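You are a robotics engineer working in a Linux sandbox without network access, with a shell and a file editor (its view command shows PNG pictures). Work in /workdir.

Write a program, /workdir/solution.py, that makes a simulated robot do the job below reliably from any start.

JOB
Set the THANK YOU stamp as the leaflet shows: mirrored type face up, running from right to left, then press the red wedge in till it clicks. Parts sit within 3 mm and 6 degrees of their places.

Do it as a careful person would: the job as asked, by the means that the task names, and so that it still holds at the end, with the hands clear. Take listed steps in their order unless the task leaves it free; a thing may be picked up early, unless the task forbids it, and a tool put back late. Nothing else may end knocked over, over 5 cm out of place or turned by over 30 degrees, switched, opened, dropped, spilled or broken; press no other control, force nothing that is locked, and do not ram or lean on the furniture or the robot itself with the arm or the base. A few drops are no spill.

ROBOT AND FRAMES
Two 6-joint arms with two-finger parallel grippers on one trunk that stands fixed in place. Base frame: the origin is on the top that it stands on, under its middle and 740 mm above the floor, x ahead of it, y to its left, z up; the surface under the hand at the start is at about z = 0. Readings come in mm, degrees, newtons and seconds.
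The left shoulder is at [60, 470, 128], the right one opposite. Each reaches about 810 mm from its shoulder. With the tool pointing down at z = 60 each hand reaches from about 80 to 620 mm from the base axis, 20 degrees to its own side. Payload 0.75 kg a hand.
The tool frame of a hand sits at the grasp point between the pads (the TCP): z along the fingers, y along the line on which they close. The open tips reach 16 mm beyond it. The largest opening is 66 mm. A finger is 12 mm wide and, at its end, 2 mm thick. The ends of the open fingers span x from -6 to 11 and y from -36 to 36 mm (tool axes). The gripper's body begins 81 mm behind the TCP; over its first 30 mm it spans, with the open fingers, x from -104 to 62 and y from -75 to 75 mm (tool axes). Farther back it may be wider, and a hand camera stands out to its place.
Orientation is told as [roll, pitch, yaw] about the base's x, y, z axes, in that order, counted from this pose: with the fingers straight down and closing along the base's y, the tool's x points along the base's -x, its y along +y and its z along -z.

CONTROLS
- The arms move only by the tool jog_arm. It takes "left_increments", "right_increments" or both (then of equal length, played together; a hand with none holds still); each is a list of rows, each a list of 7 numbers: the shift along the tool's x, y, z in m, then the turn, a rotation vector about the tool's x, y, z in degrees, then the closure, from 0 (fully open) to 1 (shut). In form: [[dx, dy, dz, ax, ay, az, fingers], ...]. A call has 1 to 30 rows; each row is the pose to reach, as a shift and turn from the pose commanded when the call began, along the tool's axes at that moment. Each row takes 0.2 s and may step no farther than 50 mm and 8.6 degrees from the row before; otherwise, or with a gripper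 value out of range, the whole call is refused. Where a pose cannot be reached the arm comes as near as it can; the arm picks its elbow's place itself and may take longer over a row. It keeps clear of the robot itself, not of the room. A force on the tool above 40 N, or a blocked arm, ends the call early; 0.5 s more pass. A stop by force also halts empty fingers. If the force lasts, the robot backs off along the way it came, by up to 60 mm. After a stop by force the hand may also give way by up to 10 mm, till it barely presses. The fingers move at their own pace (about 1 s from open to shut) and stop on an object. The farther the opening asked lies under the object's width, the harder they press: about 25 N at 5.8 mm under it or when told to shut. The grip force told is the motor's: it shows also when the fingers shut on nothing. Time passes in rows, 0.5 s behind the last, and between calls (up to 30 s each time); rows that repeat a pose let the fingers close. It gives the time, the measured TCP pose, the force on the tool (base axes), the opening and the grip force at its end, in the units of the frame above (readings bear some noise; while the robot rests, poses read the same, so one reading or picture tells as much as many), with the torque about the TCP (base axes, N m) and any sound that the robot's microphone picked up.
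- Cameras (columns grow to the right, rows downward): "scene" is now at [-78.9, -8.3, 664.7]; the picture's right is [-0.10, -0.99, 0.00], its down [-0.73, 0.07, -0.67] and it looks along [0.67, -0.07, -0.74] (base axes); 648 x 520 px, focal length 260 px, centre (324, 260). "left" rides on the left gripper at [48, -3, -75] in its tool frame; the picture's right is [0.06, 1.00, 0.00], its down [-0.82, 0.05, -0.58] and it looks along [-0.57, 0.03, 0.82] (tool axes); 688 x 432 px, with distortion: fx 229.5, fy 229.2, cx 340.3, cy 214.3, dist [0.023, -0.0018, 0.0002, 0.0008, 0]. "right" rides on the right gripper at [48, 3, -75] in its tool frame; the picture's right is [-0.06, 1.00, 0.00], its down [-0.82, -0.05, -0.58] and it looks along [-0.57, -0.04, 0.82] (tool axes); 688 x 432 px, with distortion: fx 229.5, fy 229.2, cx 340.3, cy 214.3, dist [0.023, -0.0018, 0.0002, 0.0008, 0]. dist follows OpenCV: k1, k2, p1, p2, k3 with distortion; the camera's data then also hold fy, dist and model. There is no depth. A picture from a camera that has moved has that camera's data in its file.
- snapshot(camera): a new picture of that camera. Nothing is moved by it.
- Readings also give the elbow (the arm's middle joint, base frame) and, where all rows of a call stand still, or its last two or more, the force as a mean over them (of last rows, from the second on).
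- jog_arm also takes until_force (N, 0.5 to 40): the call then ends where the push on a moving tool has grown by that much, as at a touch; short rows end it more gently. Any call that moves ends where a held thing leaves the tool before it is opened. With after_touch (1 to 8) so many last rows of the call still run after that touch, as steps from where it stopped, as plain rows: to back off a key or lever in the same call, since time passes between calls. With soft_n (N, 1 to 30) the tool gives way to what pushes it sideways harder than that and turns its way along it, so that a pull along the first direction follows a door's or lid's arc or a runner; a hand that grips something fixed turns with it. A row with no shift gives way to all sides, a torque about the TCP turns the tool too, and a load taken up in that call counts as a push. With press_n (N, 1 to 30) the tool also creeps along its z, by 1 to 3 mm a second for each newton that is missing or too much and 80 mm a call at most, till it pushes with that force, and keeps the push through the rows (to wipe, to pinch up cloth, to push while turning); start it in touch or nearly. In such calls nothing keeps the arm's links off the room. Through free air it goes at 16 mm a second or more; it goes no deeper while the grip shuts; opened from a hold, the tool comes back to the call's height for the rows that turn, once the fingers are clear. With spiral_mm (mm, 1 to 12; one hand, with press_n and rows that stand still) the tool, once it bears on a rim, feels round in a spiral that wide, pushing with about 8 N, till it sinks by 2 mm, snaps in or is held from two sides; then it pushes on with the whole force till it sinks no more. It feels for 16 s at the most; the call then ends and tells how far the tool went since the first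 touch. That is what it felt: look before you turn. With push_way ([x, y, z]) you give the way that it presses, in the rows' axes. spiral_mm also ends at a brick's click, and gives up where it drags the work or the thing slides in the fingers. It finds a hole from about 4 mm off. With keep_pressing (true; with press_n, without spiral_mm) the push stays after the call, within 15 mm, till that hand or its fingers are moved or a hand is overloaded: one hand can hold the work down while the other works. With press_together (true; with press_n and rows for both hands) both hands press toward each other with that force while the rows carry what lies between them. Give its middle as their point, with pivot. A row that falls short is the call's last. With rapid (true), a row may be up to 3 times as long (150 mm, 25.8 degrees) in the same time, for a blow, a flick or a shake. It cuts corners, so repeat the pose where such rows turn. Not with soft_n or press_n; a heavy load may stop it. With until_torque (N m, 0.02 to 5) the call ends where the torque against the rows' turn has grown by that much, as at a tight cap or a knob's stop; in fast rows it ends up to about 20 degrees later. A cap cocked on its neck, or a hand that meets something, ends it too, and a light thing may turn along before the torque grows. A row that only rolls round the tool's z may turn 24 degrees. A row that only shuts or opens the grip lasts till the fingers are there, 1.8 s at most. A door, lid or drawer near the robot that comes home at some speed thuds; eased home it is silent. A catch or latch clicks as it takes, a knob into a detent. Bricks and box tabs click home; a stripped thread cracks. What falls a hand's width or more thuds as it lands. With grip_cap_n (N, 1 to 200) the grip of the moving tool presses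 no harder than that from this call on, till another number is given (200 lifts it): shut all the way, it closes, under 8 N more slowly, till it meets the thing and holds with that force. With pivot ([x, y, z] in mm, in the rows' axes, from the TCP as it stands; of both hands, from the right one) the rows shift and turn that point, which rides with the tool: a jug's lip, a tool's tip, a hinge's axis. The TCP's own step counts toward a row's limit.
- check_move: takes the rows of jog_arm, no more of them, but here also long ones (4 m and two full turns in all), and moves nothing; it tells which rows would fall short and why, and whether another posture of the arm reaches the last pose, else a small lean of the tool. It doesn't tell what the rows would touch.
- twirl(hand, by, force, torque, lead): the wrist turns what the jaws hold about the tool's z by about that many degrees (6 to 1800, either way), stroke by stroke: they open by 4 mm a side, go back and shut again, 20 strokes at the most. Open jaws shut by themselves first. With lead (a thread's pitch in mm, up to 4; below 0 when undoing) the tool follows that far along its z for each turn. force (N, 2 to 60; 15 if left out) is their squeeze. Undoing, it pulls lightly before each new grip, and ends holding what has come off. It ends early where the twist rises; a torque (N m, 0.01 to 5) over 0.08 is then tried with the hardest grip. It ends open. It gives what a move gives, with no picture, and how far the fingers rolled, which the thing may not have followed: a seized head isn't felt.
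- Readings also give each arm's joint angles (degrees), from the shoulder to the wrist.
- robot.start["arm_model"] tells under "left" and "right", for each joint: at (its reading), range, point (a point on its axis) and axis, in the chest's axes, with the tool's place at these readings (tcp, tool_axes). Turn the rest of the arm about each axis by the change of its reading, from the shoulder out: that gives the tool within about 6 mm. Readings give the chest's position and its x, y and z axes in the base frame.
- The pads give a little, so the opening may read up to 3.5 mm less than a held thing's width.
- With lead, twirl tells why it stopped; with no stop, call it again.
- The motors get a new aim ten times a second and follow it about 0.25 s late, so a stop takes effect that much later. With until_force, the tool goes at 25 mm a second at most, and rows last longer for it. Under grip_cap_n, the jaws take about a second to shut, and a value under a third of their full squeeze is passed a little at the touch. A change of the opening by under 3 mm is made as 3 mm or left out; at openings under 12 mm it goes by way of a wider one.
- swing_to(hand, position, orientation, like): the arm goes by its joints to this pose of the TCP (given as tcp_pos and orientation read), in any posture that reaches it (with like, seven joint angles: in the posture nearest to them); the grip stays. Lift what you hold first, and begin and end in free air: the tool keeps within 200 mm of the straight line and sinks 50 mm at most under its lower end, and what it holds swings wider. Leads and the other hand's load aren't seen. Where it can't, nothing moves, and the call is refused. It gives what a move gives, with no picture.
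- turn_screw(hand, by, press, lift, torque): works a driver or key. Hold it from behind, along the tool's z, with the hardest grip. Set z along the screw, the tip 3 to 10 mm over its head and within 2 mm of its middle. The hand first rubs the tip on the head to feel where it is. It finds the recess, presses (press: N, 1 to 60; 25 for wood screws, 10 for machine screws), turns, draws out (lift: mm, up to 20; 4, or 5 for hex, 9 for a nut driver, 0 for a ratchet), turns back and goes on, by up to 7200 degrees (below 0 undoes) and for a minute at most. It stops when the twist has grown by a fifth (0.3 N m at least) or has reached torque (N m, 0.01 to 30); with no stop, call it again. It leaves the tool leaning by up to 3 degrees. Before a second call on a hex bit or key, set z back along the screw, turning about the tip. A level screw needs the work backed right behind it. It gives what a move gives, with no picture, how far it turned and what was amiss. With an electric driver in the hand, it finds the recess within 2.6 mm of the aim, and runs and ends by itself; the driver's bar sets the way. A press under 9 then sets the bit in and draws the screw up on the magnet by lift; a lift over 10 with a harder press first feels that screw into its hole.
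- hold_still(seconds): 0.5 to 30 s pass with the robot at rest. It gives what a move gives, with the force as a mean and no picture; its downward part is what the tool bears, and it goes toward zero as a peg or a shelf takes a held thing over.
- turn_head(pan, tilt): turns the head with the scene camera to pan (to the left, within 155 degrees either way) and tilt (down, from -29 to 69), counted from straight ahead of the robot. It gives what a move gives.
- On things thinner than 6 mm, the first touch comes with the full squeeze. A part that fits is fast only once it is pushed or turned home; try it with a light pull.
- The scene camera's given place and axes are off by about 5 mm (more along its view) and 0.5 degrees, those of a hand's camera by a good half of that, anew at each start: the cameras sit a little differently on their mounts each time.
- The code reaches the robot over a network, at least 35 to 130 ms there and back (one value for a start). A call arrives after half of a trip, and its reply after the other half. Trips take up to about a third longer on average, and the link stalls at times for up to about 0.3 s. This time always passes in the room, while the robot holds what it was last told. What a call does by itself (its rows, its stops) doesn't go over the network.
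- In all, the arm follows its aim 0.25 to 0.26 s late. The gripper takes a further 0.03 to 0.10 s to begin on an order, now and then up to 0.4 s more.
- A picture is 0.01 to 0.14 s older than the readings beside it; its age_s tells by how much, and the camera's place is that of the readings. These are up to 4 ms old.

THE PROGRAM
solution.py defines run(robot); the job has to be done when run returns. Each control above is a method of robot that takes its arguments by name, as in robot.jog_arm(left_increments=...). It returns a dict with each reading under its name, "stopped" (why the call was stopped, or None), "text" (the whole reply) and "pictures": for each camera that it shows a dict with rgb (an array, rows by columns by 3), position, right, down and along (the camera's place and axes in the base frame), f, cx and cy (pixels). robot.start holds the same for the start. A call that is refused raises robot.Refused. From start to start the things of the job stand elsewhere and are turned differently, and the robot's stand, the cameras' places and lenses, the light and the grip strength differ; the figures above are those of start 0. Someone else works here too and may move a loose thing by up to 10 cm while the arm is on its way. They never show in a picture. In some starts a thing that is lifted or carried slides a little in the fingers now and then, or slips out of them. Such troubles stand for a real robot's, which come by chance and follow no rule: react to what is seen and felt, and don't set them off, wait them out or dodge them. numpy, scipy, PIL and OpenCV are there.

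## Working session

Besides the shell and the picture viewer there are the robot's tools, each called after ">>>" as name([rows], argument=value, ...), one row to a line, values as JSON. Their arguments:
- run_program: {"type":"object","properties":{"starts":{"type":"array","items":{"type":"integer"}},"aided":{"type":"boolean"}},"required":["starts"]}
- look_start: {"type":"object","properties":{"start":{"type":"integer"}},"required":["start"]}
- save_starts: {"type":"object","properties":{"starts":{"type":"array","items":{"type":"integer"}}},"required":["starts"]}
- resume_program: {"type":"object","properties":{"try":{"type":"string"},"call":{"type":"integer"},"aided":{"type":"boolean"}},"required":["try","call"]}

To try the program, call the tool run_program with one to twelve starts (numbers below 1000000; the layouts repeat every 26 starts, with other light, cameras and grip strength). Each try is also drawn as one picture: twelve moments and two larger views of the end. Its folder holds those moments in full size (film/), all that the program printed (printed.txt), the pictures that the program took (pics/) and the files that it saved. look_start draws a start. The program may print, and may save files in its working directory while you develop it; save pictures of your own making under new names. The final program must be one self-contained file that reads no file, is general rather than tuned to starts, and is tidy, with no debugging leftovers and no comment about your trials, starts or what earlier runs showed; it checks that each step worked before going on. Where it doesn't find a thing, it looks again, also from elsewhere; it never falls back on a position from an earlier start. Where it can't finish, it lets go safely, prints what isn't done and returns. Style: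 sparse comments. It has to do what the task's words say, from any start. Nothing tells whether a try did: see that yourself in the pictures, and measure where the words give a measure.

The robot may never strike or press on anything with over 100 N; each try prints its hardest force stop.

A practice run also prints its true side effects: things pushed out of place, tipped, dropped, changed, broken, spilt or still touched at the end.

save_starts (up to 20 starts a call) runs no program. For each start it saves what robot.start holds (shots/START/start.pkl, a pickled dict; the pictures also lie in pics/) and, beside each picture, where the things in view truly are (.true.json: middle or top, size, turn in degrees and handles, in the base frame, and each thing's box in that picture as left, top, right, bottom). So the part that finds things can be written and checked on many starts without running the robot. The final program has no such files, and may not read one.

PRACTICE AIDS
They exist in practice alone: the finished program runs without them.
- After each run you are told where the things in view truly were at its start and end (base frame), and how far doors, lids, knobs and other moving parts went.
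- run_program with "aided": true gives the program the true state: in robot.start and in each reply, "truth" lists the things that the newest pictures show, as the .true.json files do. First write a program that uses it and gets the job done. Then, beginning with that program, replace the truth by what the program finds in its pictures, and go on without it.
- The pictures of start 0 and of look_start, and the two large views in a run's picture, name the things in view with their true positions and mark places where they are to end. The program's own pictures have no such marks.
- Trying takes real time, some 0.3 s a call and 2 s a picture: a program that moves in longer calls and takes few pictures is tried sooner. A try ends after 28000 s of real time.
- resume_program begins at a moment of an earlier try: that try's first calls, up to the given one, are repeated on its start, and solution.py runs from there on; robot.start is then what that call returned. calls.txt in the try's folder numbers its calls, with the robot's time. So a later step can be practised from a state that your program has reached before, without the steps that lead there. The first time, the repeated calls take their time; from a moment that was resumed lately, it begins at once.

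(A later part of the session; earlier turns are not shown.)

```bash
cd /workdir; cat src/a_geom.py src/b_view.py src/c_finger.py src/d_board.py src/e_kin.py
```

```text
import functools
import itertools
import math
import re
from dataclasses import dataclass, replace

import cv2
import numpy as np
from scipy.ndimage import maximum_filter, median_filter
from scipy.spatial.transform import Rotation

EX, EY, EZ = np.eye(3)
DOWN = np.diag([-1.0, 1.0, -1.0])
rad = np.radians
norm = np.linalg.norm


# Geometry (mm, radians)

def rot(v):
    return cv2.Rodrigues(np.asarray(v, float))[0]


def turn_y(a):
    c, s = math.cos(a), math.sin(a)
    return np.array([[c, 0, s], [0, 1, 0], [-s, 0, c]])


def turn_z(a):
    c, s = math.cos(a), math.sin(a)
    return np.array([[c, -s, 0], [s, c, 0], [0, 0, 1]])


def rotvec(R):
    return Rotation.from_matrix(R[:3, :3]).as_rotvec()


def pose(R=np.eye(3), p=(0, 0, 0)):
    T = np.eye(4)
    T[:3, :3], T[:3, 3] = R, p
    return T


def inv(T):
    return pose(T[:3, :3].T, -T[:3, :3].T @ T[:3, 3])


def apply(T, X):
    return np.asarray(X, float) @ T[:3, :3].T + T[:3, 3]


def shifted(T, d):
    return pose(T[:3, :3], T[:3, 3] + d)


def screw(twist):
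    v, w = twist[:3], twist[3:]
    return pose(rot(w), v + np.cross(w, v) / 2 + np.cross(w, np.cross(w, v)) / 6)


def twists_in(T, B):
    """Twists (columns of B, about the origin of T's parent frame) in the frame T."""
    R = T[:3, :3].T
    return np.vstack([R @ (B[:3] + np.cross(B[3:].T, T[:3, 3]).T), R @ B[3:]])


def spread(shift, degrees):
    return np.diag(np.r_[np.ones(3) * shift, np.ones(3) * rad(degrees)])


def gap(A, B):
    return np.r_[A[:3, 3] - B[:3, 3], rotvec(A[:3, :3] @ B[:3, :3].T)]


def box(x, y, z):
    return np.array([sorted(x), sorted(y), sorted(z)], float).T


def hidden(P, eye, boxes):
    """Which of the points P a box (pose, corners) hides from the eye."""
    out = np.zeros(len(P), bool)
    for T, (lo, hi) in boxes:
        back = inv(T)
        p = apply(back, P)
        d = apply(back, eye) - p + 1e-9
        a, b = (lo + 0.3 - p) / d, (hi - 0.3 - p) / d
        near, far = np.minimum(a, b).max(1), np.maximum(a, b).min(1)
        out |= (near < far) & (far > 0) & (near < 1)
    return out



class Solids:
    def __init__(self, boxes):
        self.turns = np.array([T[:3, :3] for T, _ in boxes])
        self.middles = np.array([apply(T, corners.mean(0)) for T, corners in boxes])
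        self.halves = np.array([(hi - lo) / 2 for _, (lo, hi) in boxes])

    def apart(self, P, which=slice(None)):
        out = np.abs((P - self.middles[which, None]) @ self.turns[which]) - self.halves[which, None]
        return norm(np.maximum(out, 0), axis=2) + np.minimum(out.max(2), 0)

    def distance(self, P, reach=20):
        """Each point's distance from the nearest box (below 0 inside it), exact up to reach."""
        middle = P.mean(0)
        near = self.apart(middle[None])[:, 0] < norm(P - middle, axis=1).max() + reach
        return self.apart(P, near).min(0, initial=reach)

# Pictures and the fitting of edge models to them

GRAIN = 0.05


class View:
    def __init__(self, pic):
        self.img = pic["rgb"].astype(np.float32)
        self.focal = np.array([pic["f"], pic.get("fy", pic["f"])])
        self.centre = np.array([pic["cx"], pic["cy"]], float)
        self.dist = np.array(pic.get("dist", np.zeros(5)), float)
        u, _, vt = np.linalg.svd(np.array([pic["right"], pic["down"], pic["along"]]).T)
        self.cam = pose(u @ vt, pic["position"])
        self.clear = np.ones(self.img.shape[:2], np.uint8)

    def hue(self):
        """Above 0 for bare wood, well below 0 for red, 0 for the table and the type faces."""
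        h = np.log(cv2.GaussianBlur(self.img, (0, 0), 0.8) + 12) @ np.array([-0.7, 1.7, -1], np.float32)
        green = self.img[..., 1] * (self.img.max(2) < 250)
        return h - np.median(h[green >= np.percentile(green, 75)])

    def coloured(self, uv, wooden):
        return self.at(uv, self.hue) > 0.07 if wooden else self.at(uv, self.hue) < -0.25

    def tone(self):
        return np.log(self.img[..., 1] + 50)

    def project(self, X):
        depth = np.maximum(X[..., 2], 1.0)
        x, y = np.clip(X[..., 0] / depth, -2.5, 2.5), np.clip(X[..., 1] / depth, -2.5, 2.5)
        k1, k2, p1, p2, k3 = self.dist
        r = x * x + y * y
        f = 1 + np.minimum(r, 4) * (k1 + np.minimum(r, 4) * (k2 + np.minimum(r, 4) * k3))
        xy = [x * f + 2 * p1 * x * y + p2 * (r + 2 * x * x), y * f + 2 * p2 * x * y + p1 * (r + 2 * y * y)]
        return np.stack(xy, -1) * self.focal + self.centre

    def pixels(self, X):
        return self.project(apply(inv(self.cam), X))

    def on_level(self, uv, z):
        K = np.array([[self.focal[0], 0, self.centre[0]], [0, self.focal[1], self.centre[1]], [0, 0, 1]])
        xy = cv2.undistortPoints(np.array(uv, float).reshape(-1, 1, 2), K, self.dist)[:, 0]
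        d = np.c_[xy, np.ones(len(xy))] @ self.cam[:3, :3].T
        return self.cam[:3, 3] + d * (z - self.cam[2, 3]) / np.minimum(d[:, 2:], -1e-3)

    def at(self, uv, img=None, mode=cv2.INTER_LINEAR):
        grid = uv.reshape(uv.shape[0], -1, 2).astype(np.float32)
        img = self.img if img is None else img
        return cv2.remap(img, grid, None, mode).reshape(uv.shape[:-1] + img.shape[2:])

    def sees(self, uv):
        return self.at(uv, self.clear, cv2.INTER_NEAREST) > 0


def edge(a, b, inward, tint, step, weight=1.0):
    """Samples of an edge: point, direction, way into its face, colour step into the face, weight."""
    a, b = np.array(a, float), np.array(b, float)
    n = max(1, round(norm(b - a) / step))
    rest = np.r_[(b - a) / norm(b - a), inward, np.array(tint) / max(norm(tint), 1e-9), weight]
    return np.c_[a + np.outer((np.arange(n) + 0.5) / n, b - a), np.tile(rest, (n, 1))]


def frame(x, y, z, tint, step, weight=1.0, sides=range(4), hole=False):
    """Edges of a level rectangle; its sides count from y[0] by way of x[1]."""
    c = np.array([(x[0], y[0], z), (x[1], y[0], z), (x[1], y[1], z), (x[0], y[1], z)], float)
    out = []
    for i in sides:
        a, b, inward = c[i], c[(i + 1) % 4], (c[i - 1] - c[i]) * (-1 if hole else 1)
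        out.append(edge(a, b, inward / norm(inward), tint, step, weight))
    return np.vstack(out)


class Profiles:
    """The colour steps across a model's edges, and how the edges move with a twist of the model."""
    STEP = 0.5

    def __init__(self, views, edges_of, T, reach):
        k = int(reach / self.STEP)
        self.offsets = np.arange(-k, k + 1) * self.STEP
        rows = [self.sample(v, edges_of(v, T), inv(v.cam) @ T, k) for v in views]
        rows = [r for r in rows if r]
        self.count = sum(len(r[0]) for r in rows)
        if rows:
            self.edges, self.seen, self.raw, self.strength, self.jacobian = map(np.concatenate, zip(*rows))
            self.weight = self.edges[:, 12]

    def sample(self, view, E, T, k):
        X = apply(T, E[:, :3])
        uv = view.project(X)
        keep = (X[:, 2] > 15) & view.sees(uv) if len(E) else np.zeros(0, bool)
        if not keep.any():
            return None
        E, X, uv = E[keep], X[keep], uv[keep]
        along = view.project(X + 0.1 * E[:, 3:6] @ T[:3, :3].T) - uv
        inward = view.project(X + 0.1 * E[:, 6:9] @ T[:3, :3].T) - uv
        along /= norm(along, axis=1, keepdims=True) + 1e-9
        n = along[:, ::-1] * [1, -1]
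        n *= np.where((n * inward).sum(1) < 0, -1, 1)[:, None]
        line = uv[:, None] + n[:, None] * (np.arange(-k - 2, k + 3) * self.STEP)[:, None]
        colour = sum(view.at(line + along[:, None] * d) for d in (-1, 0, 1)) / 3
        seen = view.sees(line)
        seen = seen[:, 4:] & seen[:, :-4]
        step = colour[:, 4:] - colour[:, :-4]
        level = 6 + 0.9 * colour.mean(2).max(1, keepdims=True) ** 0.5
        signed = (step * E[:, None, 9:12]).sum(2)
        raw = np.where(E[:, 9:12].any(1)[:, None], signed, norm(step, axis=2)) * seen
        g = n * view.focal / X[:, 2:]
        g = np.c_[g, -(g * X[:, :2]).sum(1) / X[:, 2]] @ T[:3, :3]
        return E, seen, raw, np.maximum(raw, 0) ** 2 / (raw ** 2 + level ** 2), np.c_[g, np.cross(E[:, :3], g)]

    def score(self, shifts, blur):
        soft = cv2.dilate(self.strength, np.ones((1, 2 * int(blur) + 1), np.uint8))
        soft = cv2.GaussianBlur(soft, (0, 1), blur / self.STEP) if blur else soft
        soft = np.pad(soft * self.weight[:, None], ((0, 0), (1, 1)))
        i = np.clip(np.rint((shifts - self.offsets[0]) / self.STEP).astype(int) + 1, 0, soft.shape[1] - 1)
        return soft[np.arange(self.count), i].sum(-1)

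    def peaks(self, shifts, window):
        inner = self.raw[:, 1:-1]
        top = (inner >= self.raw[:, :-2]) & (inner >= self.raw[:, 2:]) & self.seen[:, :-2] & self.seen[:, 2:]
        near = np.exp(-0.5 * ((self.offsets[1:-1] - shifts[:, None]) / window) ** 2)
        value = top * np.sqrt(np.maximum(inner, 0)) * self.strength[:, 1:-1] * near
        row, i = np.arange(self.count), value.argmax(1) + 1
        a, b, c = self.raw[row, i - 1], self.raw[row, i], self.raw[row, i + 1]
        where = self.offsets[i] + self.STEP * np.clip(0.5 * (a - c) / np.minimum(a - 2 * b + c, -1e-6), -1, 1)
        return where, self.strength[row, i] * (value.max(1) > 0)

    def settle(self, B, z0, dz, windows):
        J = self.jacobian @ B
        for window in windows:
            where, strength = self.peaks(J @ dz, window)
            for _ in range(2):
                w = self.weight * strength / (1 + ((where - J @ dz) / (0.6 * window)) ** 2) ** 2 / max(window, 1) ** 2
                info = J.T @ (J * w[:, None])
                dz = np.linalg.solve(info + np.eye(len(dz)), J.T @ (w * where) - z0)
        support = strength / (1 + ((where - J @ dz) / 0.9) ** 2) ** 2
        return dz, info, support


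class Fit:
    """Pose of a model in some views: the guess moved by the twists B @ z, z being unit normal."""

    def __init__(self, views, edges_of, guess, B, search=0):
        self.T, self.z, self.info = guess, np.zeros(B.shape[1]), np.zeros((B.shape[1],) * 2)
        rounds = [(search, None)] * bool(search) + [(6, (3, 2, 1.5)), (3.5, (1.3, 1, 1))]
        for reach, windows in rounds:
            p = Profiles(views, edges_of, self.T, reach)
            if p.count < 6:
                self.quality = self.mass = 0.0
                return
            if windows is None:
                self.z = self.search(p, B)
            else:
                dz, self.info, support = p.settle(B, self.z, 0 * self.z, windows)
                self.z = self.z + dz
                self.mass = float(support @ p.weight)
                self.quality = self.mass / p.weight.sum()
            self.T = guess @ screw(B @ self.z)

    @staticmethod
    def search(p, B):
        rng = np.random.default_rng(0)
        J = p.jacobian @ B
        Z = rng.normal(0, 1.1, (2500, B.shape[1]))
        for blur, scale in ((3.0, 0.2), (2.0, 0.0)):
            best = Z[np.argsort(0.5 * (Z ** 2).sum(1) - p.score(Z @ J.T, blur))[:40]]
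            Z = np.repeat(best, 40, 0) + rng.normal(0, scale, (1600, B.shape[1]))
        ends = np.array([p.settle(B, 0 * z, z, (4, 2.5, 1.5))[0] for z in [0 * best[0], *best[:24:3]]])
        return ends[np.argmax(p.score(ends @ J.T, 0.6) - 0.5 * (ends ** 2).sum(1))]



# The gripper as its own camera sees it (tool frame)

TIP = np.array([4.5, 0.0, 16.0])
DARK, LIGHT, ANY = (-1, -1, -1), (1, 1, 1), (0, 0, 0)
WOOD, RED = (0.75, 0.65, -0.05), (0.3, -0.7, -0.55)


def finger_edges(opening):
    out = []
    h = opening / 2
    for s in (-1, 1):
        for a, b, inward, step in (((8.1, h - 0.73, 14.2), (1.2, h - 0.73, 14.2), (0, 1, -0.3), 1.2),
                                   ((-0.9, h - 0.56, 12.5), (-20.9, h + 4.83, -43.8), (0.3, 1, 0), 2),
                                   ((9.86, h + 1.07, 12.7), (15.75, h + 13.8, -16.8), (-1, 0, -0.3), 1.6),
                                   ((26.45, h + 17, -45), (26.45, h + 23, -45), (-1, 0, -1), 0.8)):
            out.append(edge(*np.array([a, b, inward]) * [1, s, 1], DARK, step))
    return np.vstack(out)


def mask_fingers(view, mount, opening):
    blade = [(9.6, -0.7, 14.2), (-0.3, -0.7, 14.2), (9.6, 0.5, 14.2), (-25, 5.5, -55), (-19, 6, -68),
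             (18, 6, -52), (19, 21.5, -34), (13, 24, -52)]
    slide = [(x, y, z) for x, z in ((26.5, -45), (26, -55), (20, -68), (-4, -68), (-4, -47)) for y in (4.5, 25.5)]
    cover = np.zeros_like(view.clear)
    for s in (-1, 1):
        for part in (blade, slide):
            uv = view.project(apply(inv(mount), (np.array(part) + [0, opening / 2, 0]) * [1, s, 1]))
            cv2.fillConvexPoly(cover, cv2.convexHull(np.rint(uv).astype(np.int32)), 1)
    view.clear = 1 - cv2.dilate(cover, np.ones((5, 5), np.uint8))


def find_mount(views, opening, told):
    """The hand camera's pose in the tool frame, from views of the fingers."""
    for view in views:
        view.cam = told
    fit = Fit(views, lambda v, T: finger_edges(opening), np.eye(4), twists_in(inv(told), spread([3, 3, 4], 0.25)), 40)
    return inv(fit.T) @ told if fit.quality > 0.25 else told


# The type board; its frame, on the table under the holder's middle, is the frame of the job

BOARD_TOP, RAIL_TOP, CHANNEL_FLOOR, CHANNEL_END = 8.0, 30.0, 20.0, 92.0
BOARD_X, BOARD_Y = (-80, 110), (-300, 300)
HERE = np.eye(4)
RAILS = [(HERE, box((12.5 * s, 23.1 * s), (-101, 101), (8, RAIL_TOP))) for s in (-1, 1)]
ENDS = [(HERE, box((-13, 13), (CHANNEL_END * s, 101 * s), (8, RAIL_TOP))) for s in (-1, 1)]
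HOLDER = RAILS + ENDS
RIMS = [(HERE, box(x, np.array(y) * s, (8, 12))) for s in (-1, 1) for x, y in (
    ((-75, -71), (130, 295)), ((101, 105), (130, 295)), ((-75, 105), (130, 134)), ((-75, 105), (291, 295)))]
BRACKETS = [(HERE, box((13 * s, 31 * s), (89 * t, 109 * t), (8, 16))) for s in (-1, 1) for t in (-1, 1)]
SLAB = (HERE, box(BOARD_X, BOARD_Y, (0, BOARD_TOP)))
TABLE = (HERE, box((-2000, 2000), (-2000, 2000), (-100, 0)))
FIXTURES = [SLAB, (HERE, box((-13, 13), (-93, 93), (8, CHANNEL_FLOOR)))] + HOLDER + RIMS + BRACKETS


def board_model():
    E = [frame((-79.7, 109.7), BOARD_Y, 7.05, DARK, 9, 0.5),
         frame((-9, 9), (94.2, 99.1), 29.8, RED, 3), frame((-9, 9), (79.9, 89), CHANNEL_FLOOR, RED, 3, 1, (0, 1, 3))]
    for s in (-1, 1):
        E += [frame((-75, 105), (130.2 * s, 295.35 * s), 11.8, WOOD, 8),
              frame((-71, 101), (134.2 * s, 291.35 * s), 11.8, WOOD, 8, hole=True),
              frame((13.4 * s, 23.15 * s), (-101.1, 101.1), RAIL_TOP, WOOD, 4, 1, (0, 1, 2)),
              frame((13.4 * s, 23.15 * s), (-90, 90), RAIL_TOP, WOOD, 6, 0.5, (3,)),
              frame((-11, 11), (92.05 * s, 101.1 * s), 29.8, WOOD, 3.5, 1, (0, 2))]
    return np.vstack(E)


BOARD_EDGES = board_model()


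def board_edges(view, T, blocks=()):
    E, eye = BOARD_EDGES, apply(inv(T), view.cam[:3, 3])
    near_side = (E[:, 2] < BOARD_TOP) & (((eye - E[:, :3]) * E[:, 6:9]).sum(1) < 0)
    return E[~near_side & ~hidden(E[:, :3], eye, [*HOLDER, *RIMS, *blocks])]


def over_board(P):
    return (P[..., 0] > BOARD_X[0]) & (P[..., 0] < BOARD_X[1]) & (np.abs(P[..., 1]) < BOARD_Y[1])


def ground_height(p):
    return max([0.0] + [hi[2] for _, (lo, hi) in FIXTURES[:4] if np.all((p[:2] > lo[:2]) & (p[:2] < hi[:2]))])


def match_plane(view, plane_at, turns, reach, size, patches, pitch=4.0):
    """Best match of a pattern of rectangles (x0, x1, y0, y1, shade) on the planes plane_at(turn)."""
    def grid(limits):
        return np.meshgrid(*[np.arange(a, b, pitch) + pitch / 2 for a, b in limits], indexing="ij")

    def detail(grey):
        grey = np.log(grey + 25)
        return grey - cv2.blur(grey, (21, 21))
    x, y = grid(size)
    pattern = np.ones(x.shape, np.float32)
    for x0, x1, y0, y1, shade in patches:
        pattern[(x > x0) & (x < x1) & (y > y0) & (y < y1)] = shade
    pattern = detail(200 * cv2.GaussianBlur(pattern, (0, 0), 1))
    grey = cv2.GaussianBlur(view.img.mean(2), (0, 0), 1)
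    x, y = grid([(a - r, b + r) for (a, b), r in zip(size, reach)])
    best = (-1, None)
    for turn in turns:
        T = plane_at(turn)
        flat = detail(view.at(view.pixels(apply(T, np.stack([x, y, 0 * x], -1))), grey))
        _, score, _, (j, i) = cv2.minMaxLoc(cv2.matchTemplate(flat, pattern, cv2.TM_CCOEFF_NORMED))
        if score > best[0]:
            best = score, T @ pose(p=(i * pitch - reach[0], j * pitch - reach[1], 0))
    return best


def find_board(view):
    """The board's pose in the frame of the view's camera pose, or None."""
    patches = [(*BOARD_X, *BOARD_Y, 0.25), (-23, 23, -101, 101, 0.55)]
    score, T = match_plane(view, lambda a: pose(rot(EZ * rad(a)), (280, 0, BOARD_TOP)), range(-45, 46, 3),
                           (240, 240), ((-104, 136), (-324, 324)), patches)
    if score < 0.35:
        return None
    fit = Fit([view], board_edges, shifted(T, -BOARD_TOP * EZ), spread([7, 7, 5], [0.6, 0.6, 1.5]), 12)
    return fit.T if fit.quality > 0.3 else None


def find_leaflet(view):
    """The leaflet and its stand as boxes, or None."""
    patches = [(275, 293, -59, 194, 0.55), (207, 225, 126, 197, 0.3), (188, 225, -200, 121, 0.7),
               (101, 136, -200, 200, 0.7), (31, 67, -32, 114, 0.35), (27, 62, -193, -47, 0.35),
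               (13, 50, 122, 174, 0.65)]
    slope = pose(rot(EY * rad(-60)))

    def best(places):
        score, T = match_plane(view, lambda p: pose(rot(EZ * rad(p[1])), (p[0], 0, 0)) @ slope, places,
                               (4, 300), ((4, 298), (-208, 208)), patches)
        return score, T @ inv(slope)
    score, T = best([(x, a) for x in range(80, 380, 15) for a in range(-40, 41, 8)])
    a = math.atan2(T[1, 0], T[0, 0])
    x = T[0, 3] + T[1, 3] * math.tan(a)
    score, T = best([(x + dx, math.degrees(a) + da) for dx in range(-20, 21, 4) for da in range(-6, 7)])
    return leaflet_solids(shifted(T, -T[2, 3] * EZ)) if score > 0.35 else None


def leaflet_solids(foot):
    sheet = foot @ pose(turn_y(rad(-60))), box((-2, 299), (-212, 212), (-14, 0))
    return [sheet, (foot, box((0, 200), (-212, 212), (0, 6))), (foot, box((110, 200), (-212, 212), (0, 190)))]


# The arms: nominal kinematics, and the errors of the readings as learnt from pictures of the board

SIDES = ("left", "right")
JOINT_RANGE = rad([[-170, -100, 32, -150, 8, -170], [170, 66, 172, 150, 120, 170]])
JOINT_EASE = rad([[10, 15, 45, 40, 20, 12], [10, 15, 15, 40, 12, 12]])
JOINT_STIFFNESS = np.array([260, 260, 260, 120, 120, 60]) * 1e3
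UPPER_ARM, FOREARM, HAND = np.array([59.55, 0, 300]), 300.0, 199.7


def column(x, y, r, height):
    return [(pose(turn_z(rad(a)), (x, y, 0)), box((-r, r), (-0.27 * r, 0.27 * r), (0, height))) for a in range(0, 180, 30)]


def shoulder_stands(r, height):
    return column(60, 470, r, height) + column(60, -470, r, height)


MAST = [(HERE, box((-60, 24), (-24, 24), (0, 400)))]
STANDS = column(0, 0, 56, 12) + column(0, 0, 44, 50) + shoulder_stands(100, 22) + shoulder_stands(62, 150)


class Chain:
    def __init__(self, side):
        self.sign = -1 if side == "left" else 1
        self.shoulder = np.array([60.0, -470.0 * self.sign, 128.0])

    def links(self, q):
        """The tool's pose, the elbow and the wrist."""
        R = turn_z(self.sign * q[0]) @ turn_y(q[1])
        elbow = self.shoulder + R @ UPPER_ARM
        R = R @ turn_y(q[2])
        wrist = elbow + FOREARM * R[:, 2]
        R = R @ turn_z(self.sign * q[3]) @ turn_y(q[4]) @ turn_z(self.sign * q[5])
        return pose(R, wrist + HAND * R[:, 2]), elbow, wrist

    def forward(self, q):
        return self.links(q)[0]

    def inverse(self, T):
        w = T[:3, 3] - HAND * T[:3, 2] - self.shoulder
        r, upper = math.hypot(w[0], w[1]), norm(UPPER_ARM)
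        c = (r * r + w[2] ** 2 - upper ** 2 - FOREARM ** 2) / (2 * upper * FOREARM)
        bend, crook = math.acos(min(1, max(-1, c))), math.atan2(UPPER_ARM[0], UPPER_ARM[2])
        swing = math.atan2(w[1], w[0])
        lift = math.atan2(r, w[2]) - math.atan2(FOREARM * math.sin(bend), upper + FOREARM * math.cos(bend))
        M = (turn_z(swing) @ turn_y(lift + bend)).T @ T[:3, :3]
        return np.array([self.sign * swing, lift - crook, bend + crook, self.sign * math.atan2(M[1, 2], M[0, 2]),
                         math.acos(min(1, max(-1, M[2, 2]))), self.sign * math.atan2(M[2, 1], -M[2, 0])])

    @staticmethod
    def strain(q):
        room = (q - JOINT_RANGE) * [[1], [-1]] / JOINT_EASE
        return 4 * float((np.maximum(0, 1 - room) ** 2).sum()) if room.min() > 0 else np.inf

    def friction(self, q):
        """The middle and the half width of the band in which the joints rest, counted from their command."""
        r = norm((self.forward(q)[:3, 3] - self.shoulder)[:2]) / 500
        return rad([0, 1.1 * r, 0.46, 0, 0.05, 0]), rad([0.13, 0.8 * r, 0.48, 0.2, 0.25, 0.2])


class Calibration:
    """Kalman filter over the board's place and, for each arm, its joint offsets, base and tool."""

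    def __init__(self):
        arm = np.r_[rad([0.7, 1, 1, 3, 3, 3]), 2, 2, 2.5, rad([0.3, 0.4, 0.1]), 0.7, 0.5, 1, rad([0.15] * 3)]
        self.x = np.zeros(3 + 2 * len(arm))
        self.P = np.diag(np.r_[0, 0, 0, arm, arm] ** 2)
        self.chains = {side: Chain(side) for side in SIDES}
        self.place_board(HERE)

    def place_board(self, board):
        self.board0 = pose(turn_z(math.atan2(board[1, 0], board[0, 0])), [*board[:2, 3], 0])
        self.x[:3] = self.P[:3] = self.P[:, :3] = 0
        self.P[:3, :3] = np.diag([10, 10, rad(0.8)]) ** 2
        self.frames = {side: self.parts(side, self.x) for side in SIDES}

    def parts(self, side, x):
        own = x[3:21] if side == "left" else x[21:]
        shoulder = pose(p=self.chains[side].shoulder)
        base = inv(self.board(x)) @ shoulder @ screw(own[6:12]) @ inv(shoulder)
        return base, own[:6], screw(own[12:])

    def board(self, x=None):
        x = self.x if x is None else x
        return self.board0 @ pose(turn_z(x[2]), (x[0], x[1], 0))

    def tool(self, side, q, x=None):
        base, offsets, end = self.frames[side] if x is None else self.parts(side, x)
        return base @ self.chains[side].forward(q + offsets) @ end

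    def joints(self, side, T):
        base, offsets, end = self.frames[side]
        return self.chains[side].inverse(inv(base) @ T @ inv(end)) - offsets

    def board_may_have_moved(self, shift):
        self.P[:3, :3] += np.diag([shift, shift, shift / 250]) ** 2

    def correct(self, side, q, view, mount, blocks):
        """Fit the board in a hand's picture, learn from it and set the view's camera pose."""
        tool = self.tool(side, q)
        view.cam = tool @ mount
        steps = np.eye(len(self.x)) * 1e-4
        J = np.array([gap(tool @ inv(self.tool(side, q, self.x + d)), HERE) for d in steps]).T / 1e-4
        noise = twists_in(inv(tool), spread(0.2, 0.07))
        B = np.linalg.cholesky(J @ self.P @ J.T + noise @ noise.T)
        loose = np.sqrt(np.trace((twists_in(tool, B)[:3]) @ twists_in(tool, B)[:3].T))
        fit = Fit([view], lambda v, T: board_edges(v, T, blocks), HERE, B, min(45, 8 * loose) * (loose > 1.2))
        if fit.mass < 25 or fit.quality < 0.3:
            return False
        gain = self.P @ np.linalg.solve(B, J).T
        self.x = self.x + gain @ fit.z
        self.P = self.P - gain @ (np.eye(6) - np.linalg.inv(np.eye(6) + 0.3 * fit.info)) @ gain.T
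        self.frames = {side: self.parts(side, self.x) for side in SIDES}
        view.cam = inv(fit.T) @ view.cam
        return True
```

```bash
cd /workdir; cat src/f_shape.py src/g_find.py
```

```text
# The parts: x across the row, y toward the letter's top, z out of the type face

ROW = ("T", "H", "A", "N", "K", "heart", "Y", "O", "U", "wedge")
WIDTHS = dict(T=15, H=20, A=18, N=19, K=17, heart=22, Y=16, O=21, U=19, wedge=14, E=14, L=13)
UNREAD = "unread block"
ARC = np.linspace(0, 2 * np.pi, 49)
STROKES = dict(
    T=[[(-1, 1), (1, 1)], [(0, 1), (0, -1)]],
    H=[[(-1, -1), (-1, 1)], [(1, -1), (1, 1)], [(-1, 0), (1, 0)]],
    A=[[(-1, -1), (0, 1), (1, -1)], [(-0.65, -0.33), (0.65, -0.33)]],
    N=[[(-1, 1), (-1, -1), (1, 1), (1, -1)]],
    K=[[(1, -1), (1, 1)], [(1, -0.24), (-1, 1)], [(0.3, 0.18), (-1, -1)]],
    Y=[[(-1, 1), (0, 0), (1, 1)], [(0, 0), (0, -1)]],
    O=[np.c_[np.cos(ARC), np.sin(ARC)]],
    U=[[(1, 1), *np.c_[np.cos(ARC[:25]), -0.22 - 0.78 * np.sin(ARC[:25])], (-1, 1)]],
    E=[[(-1, 1), (1, 1), (1, -1), (-1, -1)], [(1, 0), (-0.5, 0)]],
    L=[[(1, 1), (1, -1), (-1, -1)]])
INK_SCALE, INK_HALF = 10, 250
WOOD_TOP, PLATE_TOP, INK_LEVEL = 9.0, 10.8, 11.5
TAPER = (6.5, 3.0, 1.0)


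def draw_ink(name):
    ink = np.zeros((2 * INK_HALF + 1,) * 2, np.uint8)
    if name == "heart":
        y = 2.5 + 13 * np.cos(ARC) - 5 * np.cos(2 * ARC) - 2 * np.cos(3 * ARC) - np.cos(4 * ARC)
        curve = 0.6 * np.c_[16 * np.sin(ARC) ** 3, y]
        return cv2.fillPoly(ink, [np.rint(curve * INK_SCALE + INK_HALF).astype(np.int32)], 1)
    for line in STROKES[name]:
        curve = np.array(line) * [WIDTHS[name] / 2 - 2.8, 8.4]
        cv2.polylines(ink, [np.rint(curve * INK_SCALE + INK_HALF).astype(np.int32)], False, 1, round(2.7 * INK_SCALE))
    return ink


class Shape:
    def __init__(self, name, width):
        self.name, self.typed, self.letter = name, name != "wedge", None
        self.half = np.array([width, 24, 25 if self.typed else 21]) / 2
        self.twofold = name in ("H", "N", "O", "wedge")
        x, y, z = self.half
        self.box = box((-x, x), (-y, y), (-z, PLATE_TOP + 0.3 if self.typed else z))
        rise, dx, dy = TAPER
        rings = ([(x - 0.3, y - 0.3, -z), (x - 0.2, y - 0.2, WOOD_TOP), (x - 0.3, y - 0.3, PLATE_TOP)] if self.typed
                 else [(x - dx, y - dy, -z), (x, y, rise - z), (x, y, z)])
        self.corners = np.array([(a * s, b * t, c) for a, b, c in rings for s, t in ((-1, -1), (1, -1), (1, 1), (-1, 1))])
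        faces = [(3, 2, 1, 0), *[(k + i, k + (i + 1) % 4, k + 4 + (i + 1) % 4, k + 4 + i) for k in (0, 4) for i in range(4)],
                 (8, 9, 10, 11)]
        loops = self.corners[np.array(faces)]
        self.middles = loops.mean(1)
        self.normals = np.cross(loops[:, 2] - loops[:, 0], loops[:, 3] - loops[:, 1])
        self.areas = norm(self.normals, axis=1) / 2
        self.normals /= 2 * self.areas[:, None]
        self.pale = (np.arange(10) >= 5) & self.typed
        shares = [(0.14 + 0.18 * i, 0.14 + 0.18 * j) for i in range(5) for j in range(5)]
        self.dots = np.array([[(1 - u) * (1 - v), u * (1 - v), u * v, (1 - u) * v] for u, v in shares]) @ loops
        owner = {(f[i - 1], f[i]): n for n, f in enumerate(faces) for i in range(4)}
        body, between = [], []
        for (a, b), n in owner.items():
            if a < b:
                body.append(edge(self.corners[a], self.corners[b], EZ, ANY, 2.5))
                between += [sorted((n, owner[b, a]))] * len(body[-1])
        self.body, self.between = np.vstack(body), np.array(between)
        self.body[:, 6:9] = -self.body[:, :3] / norm(self.body[:, :3], axis=1, keepdims=True)
        if self.typed and name != UNREAD:
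            ink = draw_ink(name)
            self.letter = self.trace(ink)
            self.ink = cv2.GaussianBlur(ink.astype(np.float32), (0, 0), 0.7 * INK_SCALE)
            u, v = np.meshgrid(np.arange(1 - x, x - 0.9), np.arange(1 - y, y - 0.9))
            self.face = np.c_[u.ravel(), v.ravel(), np.full(u.size, INK_LEVEL)]

    @staticmethod
    def trace(ink):
        out = []
        for c in cv2.findContours(ink, cv2.RETR_LIST, cv2.CHAIN_APPROX_NONE)[0]:
            c = (c[:, 0] - INK_HALF) / INK_SCALE
            t = (np.roll(c, -4, 0) - np.roll(c, 4, 0))[::18]
            t /= norm(t, axis=1, keepdims=True)
            zero = np.zeros(len(t))
            dark = np.tile(DARK, (len(t), 1)) / 3 ** 0.5
            out.append(np.c_[c[::18], zero, t, zero, t[:, 1], -t[:, 0], zero, dark, zero + 1])
        return np.vstack(out)

    def shade(self, P):
        return -self.ink[tuple(np.rint(P[:, 1::-1].T * INK_SCALE + INK_HALF).astype(int))]

    def facing(self, view, T):
        eye = apply(inv(T), view.cam[:3, 3])
        return ((eye - self.middles) * self.normals).sum(1) / norm(eye)

    def edges(self, view, T, others=()):
        """The edges that the view should show, each with the colour step against what lies behind it."""
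        eye, facing = view.cam[:3, 3], self.facing(view, T)
        shown, pale = (facing > 0.02)[self.between], self.pale[self.between]
        outline = shown.sum(1) == 1
        E = self.body.copy()
        P = apply(T, E[:, :3])
        on_board = over_board(P + (P - eye) * (BOARD_TOP - P[:, 2:]) / np.minimum((P - eye)[:, 2:], -1e-3))
        tints = [(1.15, 0.3, -1.6), (0.7, 0.68, 0.2)] if self.typed else [(0.45, -0.65, -0.6), (0.86, -0.4, -0.3)]
        E[outline, 9:12] = np.array(tints)[on_board[outline].astype(int)]
        if self.typed:
            rim, seam = outline & pale.all(1), (pale.sum(1) == 1) & shown[:, 0]
            E[rim, 9:12] = 3 ** -0.5
            E[seam, 6:12] = [0, 0, -1, 1.0, 0.25, -1.5]
            E = E[np.where(pale.any(1), seam | rim & on_board, outline)]
            if self.letter is not None and facing[-1] > 0.25:
                L = self.letter.copy()
                near_side = ((apply(inv(T), eye) - L[:, :3]) * L[:, 6:9]).sum(1) < 0
                L[:, 2] = np.where(near_side, PLATE_TOP, self.half[2] - 0.3)
                E = np.vstack([E, L])
        else:
            crease = (self.normals[self.between].prod(1).sum(1) < 0.95) & (facing > 0.15)[self.between].all(1)
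            E[crease, 12] = 0.5
            E = E[outline | crease]
        return E[~hidden(apply(T, E[:, :3]), eye, [*others, *HOLDER])]

    def colour(self, view, T, others=()):
        """The area of the body that shows in its own colour, and the area that should."""
        facing = self.facing(view, T)
        shown = (facing > 0.15) & ~self.pale
        if not shown.any():
            return np.zeros(2)
        P = apply(T, self.dots[shown].reshape(-1, 3))
        uv = view.pixels(P)
        area = np.repeat((facing * self.areas)[shown] / 25, 25) * view.sees(uv)
        area *= ~hidden(P, view.cam[:3, 3], [*others, *HOLDER, SLAB])
        return np.array([area @ view.coloured(uv, self.typed), area.sum()])

    def likeness(self, view, T, others=()):
        """How well the type face matches the picture; None where the picture doesn't show that face."""
        if self.letter is None or self.facing(view, T)[-1] < 0.3:
            return None
        P = apply(T, self.face)
        uv = view.pixels(P)
        shown = view.sees(uv) & ~hidden(P, view.cam[:3, 3], [*others, *HOLDER, SLAB])
        if shown.mean() < 0.6:
            return None
        seen, model = view.at(uv[shown], view.tone), self.shade(self.face[shown])
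        wooden = view.coloured(uv[shown], True).mean()
        return float(np.mean((seen - seen.mean()) * model) / (model.std() * math.hypot(seen.std(), GRAIN)) - 0.4 * wooden)


SHAPES = {name: Shape(name, width) for name, width in WIDTHS.items()}
UNREAD_SHAPES = {name: Shape(UNREAD, WIDTHS[name]) for name in ROW[:-1]}


# Finding the parts

STANCES = [np.eye(3), turn_y(-np.pi / 2), rot(EX * np.pi / 2), turn_y(np.pi), turn_y(np.pi / 2), rot(-EX * np.pi / 2)]
SLANTS = [turn_z(rad(a)) @ turn_y(rad(tilt)) for tilt, step in ((27, 45), (58, 30), (90, 15)) for a in range(0, 360, step)]
PITCH, SPAN, SLACK = 1.25, 13, 12


def square(n):
    u, v = np.meshgrid(*[np.arange(-n, n + 1) * PITCH] * 2)
    return np.stack([u, v, 0 * u], -1)


def letter_templates():
    keys, patterns, masks = [], [], []
    for shape in SHAPES.values():
        for a in range(0, (180 if shape.twofold else 360) * shape.typed, 15):
            P = square(SPAN).reshape(-1, 3) @ turn_z(rad(a))
            mask = np.all(np.abs(P) < shape.half - 0.5, 1)
            pattern = (shape.shade(P) - shape.shade(P)[mask].mean()) * mask
            keys.append((shape, turn_z(rad(a))))
            patterns.append(pattern / norm(pattern))
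            masks.append(mask)
    return keys, np.array(patterns, np.float32).T, np.array(masks, np.float32).T


TEMPLATES, PATTERNS, MASKS = letter_templates()


class Part:
    """A shape fitted to some views, starting from a guess of its pose."""

    def __init__(self, shape, views, guess, B, others, search=0, flat=False):
        self.shape, self.name, self.views, self.others, self.flat = shape, shape.name, views, others, flat
        fit = Fit(views, lambda v, T: shape.edges(v, T, others), guess, B, search)
        self.T, self.quality, self.mass = fit.T, fit.quality, fit.mass
        matches = [m for m in (shape.likeness(v, self.T, others) for v in views) if m is not None]
        self.match = max(matches, default=None)
        coloured, area = sum(shape.colour(v, self.T, others) for v in views)
        self.colour = (coloured + 80) / (area + 80)
        self.score = self.quality + self.colour + (self.match or 0)

    @property
    def solid(self):
        return self.T, self.shape.box

    @property
    def place(self):
        return self.T[:3, 3]

    def overlap(self):
        return -Solids([TABLE, *FIXTURES, *self.others]).distance(apply(self.T, self.shape.dots.reshape(-1, 3))).min()

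    def sure(self, match=0.7):
        if self.match is None:
            return self.quality > 0.4 and self.mass > 12 and self.colour > 0.85 and self.overlap() < 3.5
        return self.match > match and self.score > 1.4 + match and self.overlap() < 3.5

    def again(self, views, shift=2, degrees=4, search=0):
        return Part(self.shape, views, self.T, spread(shift, degrees), self.others, search)

    def on_ground(self, views, search=0):
        """The same part refitted flat on the ground, on the side that is lowest now."""
        k = np.argmax(np.abs(self.T[2, :3]))
        R = rot(np.cross(self.T[:3, k] * np.sign(self.T[2, k]), EZ)) @ self.T[:3, :3]
        guess = put_on_ray(views[-1], self.shape, R, self.place)
        B = upright_spread(guess, [2, 2, 0.1], [0.1, 0.1, 3])
        return Part(self.shape, views, guess, B, self.others, search, flat=True)

    def refit(self, view, others):
        """The part as a new view shows it, helped by the old ones where they agree; None if it isn't there."""
        self.others = others
        seen = self.again([view], 2.5, 4, 10).again([view])
        if seen.sure(0.6) and self.views:
            both = seen.again([*self.views[-2:], view])
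            seen = both if both.sure(0.6) and both.quality > 0.9 * min(seen.quality, self.quality) else seen
        seen = seen.settled()
        if self.flat and not (seen.flat and seen.sure(0.6)):
            flat = self.on_ground([view], 10)
            seen = flat if flat.sure(0.6) and (flat.score > seen.score - 0.2 or not seen.sure(0.6)) else seen
        return seen if seen.sure(0.6) else None

    def settled(self):
        """The flat pose, where that explains the views about as well."""
        if np.abs(self.T[2, :3]).max() < math.cos(rad(15)):
            return self
        flat = self.on_ground(self.views)
        good = norm(flat.place - self.place) < 7 and flat.overlap() < 1.5 and flat.score > self.score - 0.2
        return flat if good else self


def upright_spread(T, shift, degrees):
    return twists_in(pose(T[:3, :3]), spread(shift, degrees))


def put_on_ray(view, shape, R, through):
    """The pose in which the shape, turned by R, rests on the ground with its middle on the ray through a point."""
    eye, p = view.cam[:3, 3], through
    for _ in range(2):
        z = ground_height(p) - (shape.corners @ R[2]).min()
        p = eye + (through - eye) * (z - eye[2]) / (through[2] - eye[2])
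    return pose(R, p)


def letter_guesses(view, seed, slants, others):
    out = []
    toward = (view.cam[:3, 3] - seed) / norm(view.cam[:3, 3] - seed)
    count = MASKS.sum(0)
    for R in (R for R in slants if R[:, 2] @ toward > 0.3):
        uv = view.pixels(apply(pose(R, seed + R[:, 2] * INK_LEVEL), square(SPAN + SLACK)))
        flat = view.at(uv, view.tone)
        wooden = cv2.blur(np.float32(view.coloured(uv, True)), (13, 13))[SPAN:-SPAN, SPAN:-SPAN].reshape(-1, 1)
        windows = np.lib.stride_tricks.sliding_window_view(flat - flat.mean(), (2 * SPAN + 1,) * 2)
        windows = windows.reshape(-1, len(PATTERNS))
        score = windows @ PATTERNS / np.sqrt(windows ** 2 @ MASKS - (windows @ MASKS) ** 2 / count + GRAIN ** 2 * count)
        score -= 0.8 * wooden
        for k in np.argsort(-score.max(0))[:4]:
            shape, turn = TEMPLATES[k]
            T = put_on_ray(view, shape, R @ turn, seed + R @ square(SLACK).reshape(-1, 3)[score[:, k].argmax()])
            coloured, area = shape.colour(view, T, others)
            out.append((score[:, k].max() - 0.4 * (area - coloured) / (area + 150), shape, T))
    return [g[1:] for g in sorted(out, key=lambda g: -g[0])[:8] if g[0] > 0.4]


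def read_letter(view, seed, others):
    """The block near the seed whose type face the view shows, or None."""
    found, best = [], None
    for slants in ([np.eye(3)], SLANTS):
        for _ in range(2):
            for shape, T in letter_guesses(view, seed, slants, others):
                part = Part(shape, [view], T, upright_spread(T, [2.5, 2.5, 4], 8), others, 10).again([view]).settled()
                found += [part] if part.match and part.sure() else []
            best = max(found, key=lambda p: p.score + p.mass / 80, default=None)
            if not best or norm(best.place - seed) < 6:
                break
            seed = best.place
        if best and best.match > 0.85 and best.quality > 0.5:
            break
    return best


def colour_blob(view, seed, wooden, others):
    """The middle of the wooden or else red patch at the seed, and its area."""
    ray = seed - view.cam[:3, 3]
    grid = square(16)[..., :2] @ np.linalg.svd(ray[None])[2][1:]
    area = 0
    for _ in range(3):
        uv = view.pixels(seed + grid)
        hit = cv2.morphologyEx(np.uint8(view.coloured(uv, wooden)), cv2.MORPH_OPEN, np.ones((5, 5), np.uint8))
        P = seed + grid[(hit > 0) & view.sees(uv) & (norm(grid, axis=2) < 18)]
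        P = P[~hidden(P + 0.2 * (P - view.cam[:3, 3]), view.cam[:3, 3], others)]
        area = len(P) * PITCH ** 2
        seed = P.mean(0) if area else seed
    return seed, area


def match_outline(shapes, views, seed, others):
    """The part that best explains the outline at the seed in the views, or None."""
    middle, area = colour_blob(views[-1], seed, shapes[0].typed, others)
    if area < 150:
        return None
    found = []
    for shape, k, a in itertools.product(shapes, (0, 1, 2, 3), range(0, 360, 20)):
        T = put_on_ray(views[-1], shape, turn_z(rad(a)) @ STANCES[k], middle)
        if all(shape.facing(v, T)[-1] < 0.4 for v in views) or not shape.typed:
            found.append(Part(shape, views, T, upright_spread(T, [2, 2, 1], [3, 3, 8]), others))
    found = sorted(found, key=lambda p: -p.quality - p.colour)[:8]
    found = [p.again(views, 2.5, 10, 10).again(views).settled() for p in found]
    return max((p for p in found if p.sure()), key=lambda p: p.quality + p.colour, default=None)


class Overview:
    """A picture laid flat in the board's frame, and what stands out in it."""
    STEP = 2.5
    GRID = np.stack([*np.meshgrid(np.arange(-260, 290, STEP), np.arange(-500, 500, STEP), indexing="ij"),
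                     np.full((220, 400), 16.0)], -1)

    def __init__(self, view, board, screens, first=None):
        self.view = view
        uv = view.pixels(self.GRID)
        self.img = np.dstack([np.log(view.at(uv).mean(2) + 25), 1.2 * view.at(uv, view.hue)])
        odd = np.minimum(*[norm(self.img - median_filter(self.img, size), axis=2) for size in ((41, 1, 1), (1, 41, 1))])
        table = ~self.covered([SLAB, *RIMS], 1)
        hue = np.where(table, self.img[..., 1], np.median(self.img[table, 1]))
        odd = np.maximum(odd * ~self.covered(RIMS, 0), 2 * (hue - median_filter(hue, 17)))
        holder = self.covered([(HERE, box((-36, 36), (-114, 114), (0, 32)))], 2)
        change = self.img - (first or self).img
        odd[holder] = 0.6 * norm(change - np.median(change[holder], 0), axis=2)[holder]
        self.odd = np.clip(median_filter(odd, 3) / 0.07 - 0.9, 0, 1)
        where = apply(board, self.GRID)
        self.open = view.sees(uv) & ~self.covered(screens, 2) & (where[..., 0] > -10) & (np.abs(where[..., 1]) < 500)

    def covered(self, solids, grow):
        mask = np.zeros(self.GRID.shape[:2], np.uint8)
        eye = self.view.cam[:3, 3]
        for T, corners in solids:
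            P = apply(T, list(itertools.product(*corners.T))) - eye
            cells = ((eye + P * (16 - eye[2]) / P[:, 2:] - self.GRID[0, 0]) / self.STEP)[:, 1::-1]
            cv2.fillConvexPoly(mask, cv2.convexHull(np.rint(cells).astype(np.int32)), 1)
        return cv2.dilate(mask, np.ones((2 * grow + 1,) * 2, np.uint8)) > 0

    def shows(self, part):
        inside = self.covered([part.solid], 0)
        return (self.odd[inside] * self.open[inside]).sum() > 0.15 * self.open[inside].sum() - 2

    def seeds(self, known, least):
        """The places of the things that stand out and aren't known yet, strongest first."""
        odd = self.odd * (self.open & ~self.covered(known, 2))
        mass = cv2.GaussianBlur(odd, (0, 0), 3.2)
        peaks = np.argwhere((mass == maximum_filter(mass, 11)) & (mass > least))
        peaks = sorted(peaks, key=lambda c: -mass[tuple(c)])
        return [put_on_ray(self.view, SHAPES["N"], np.eye(3), self.GRID[tuple(c)])[:3, 3] for c in peaks]
```

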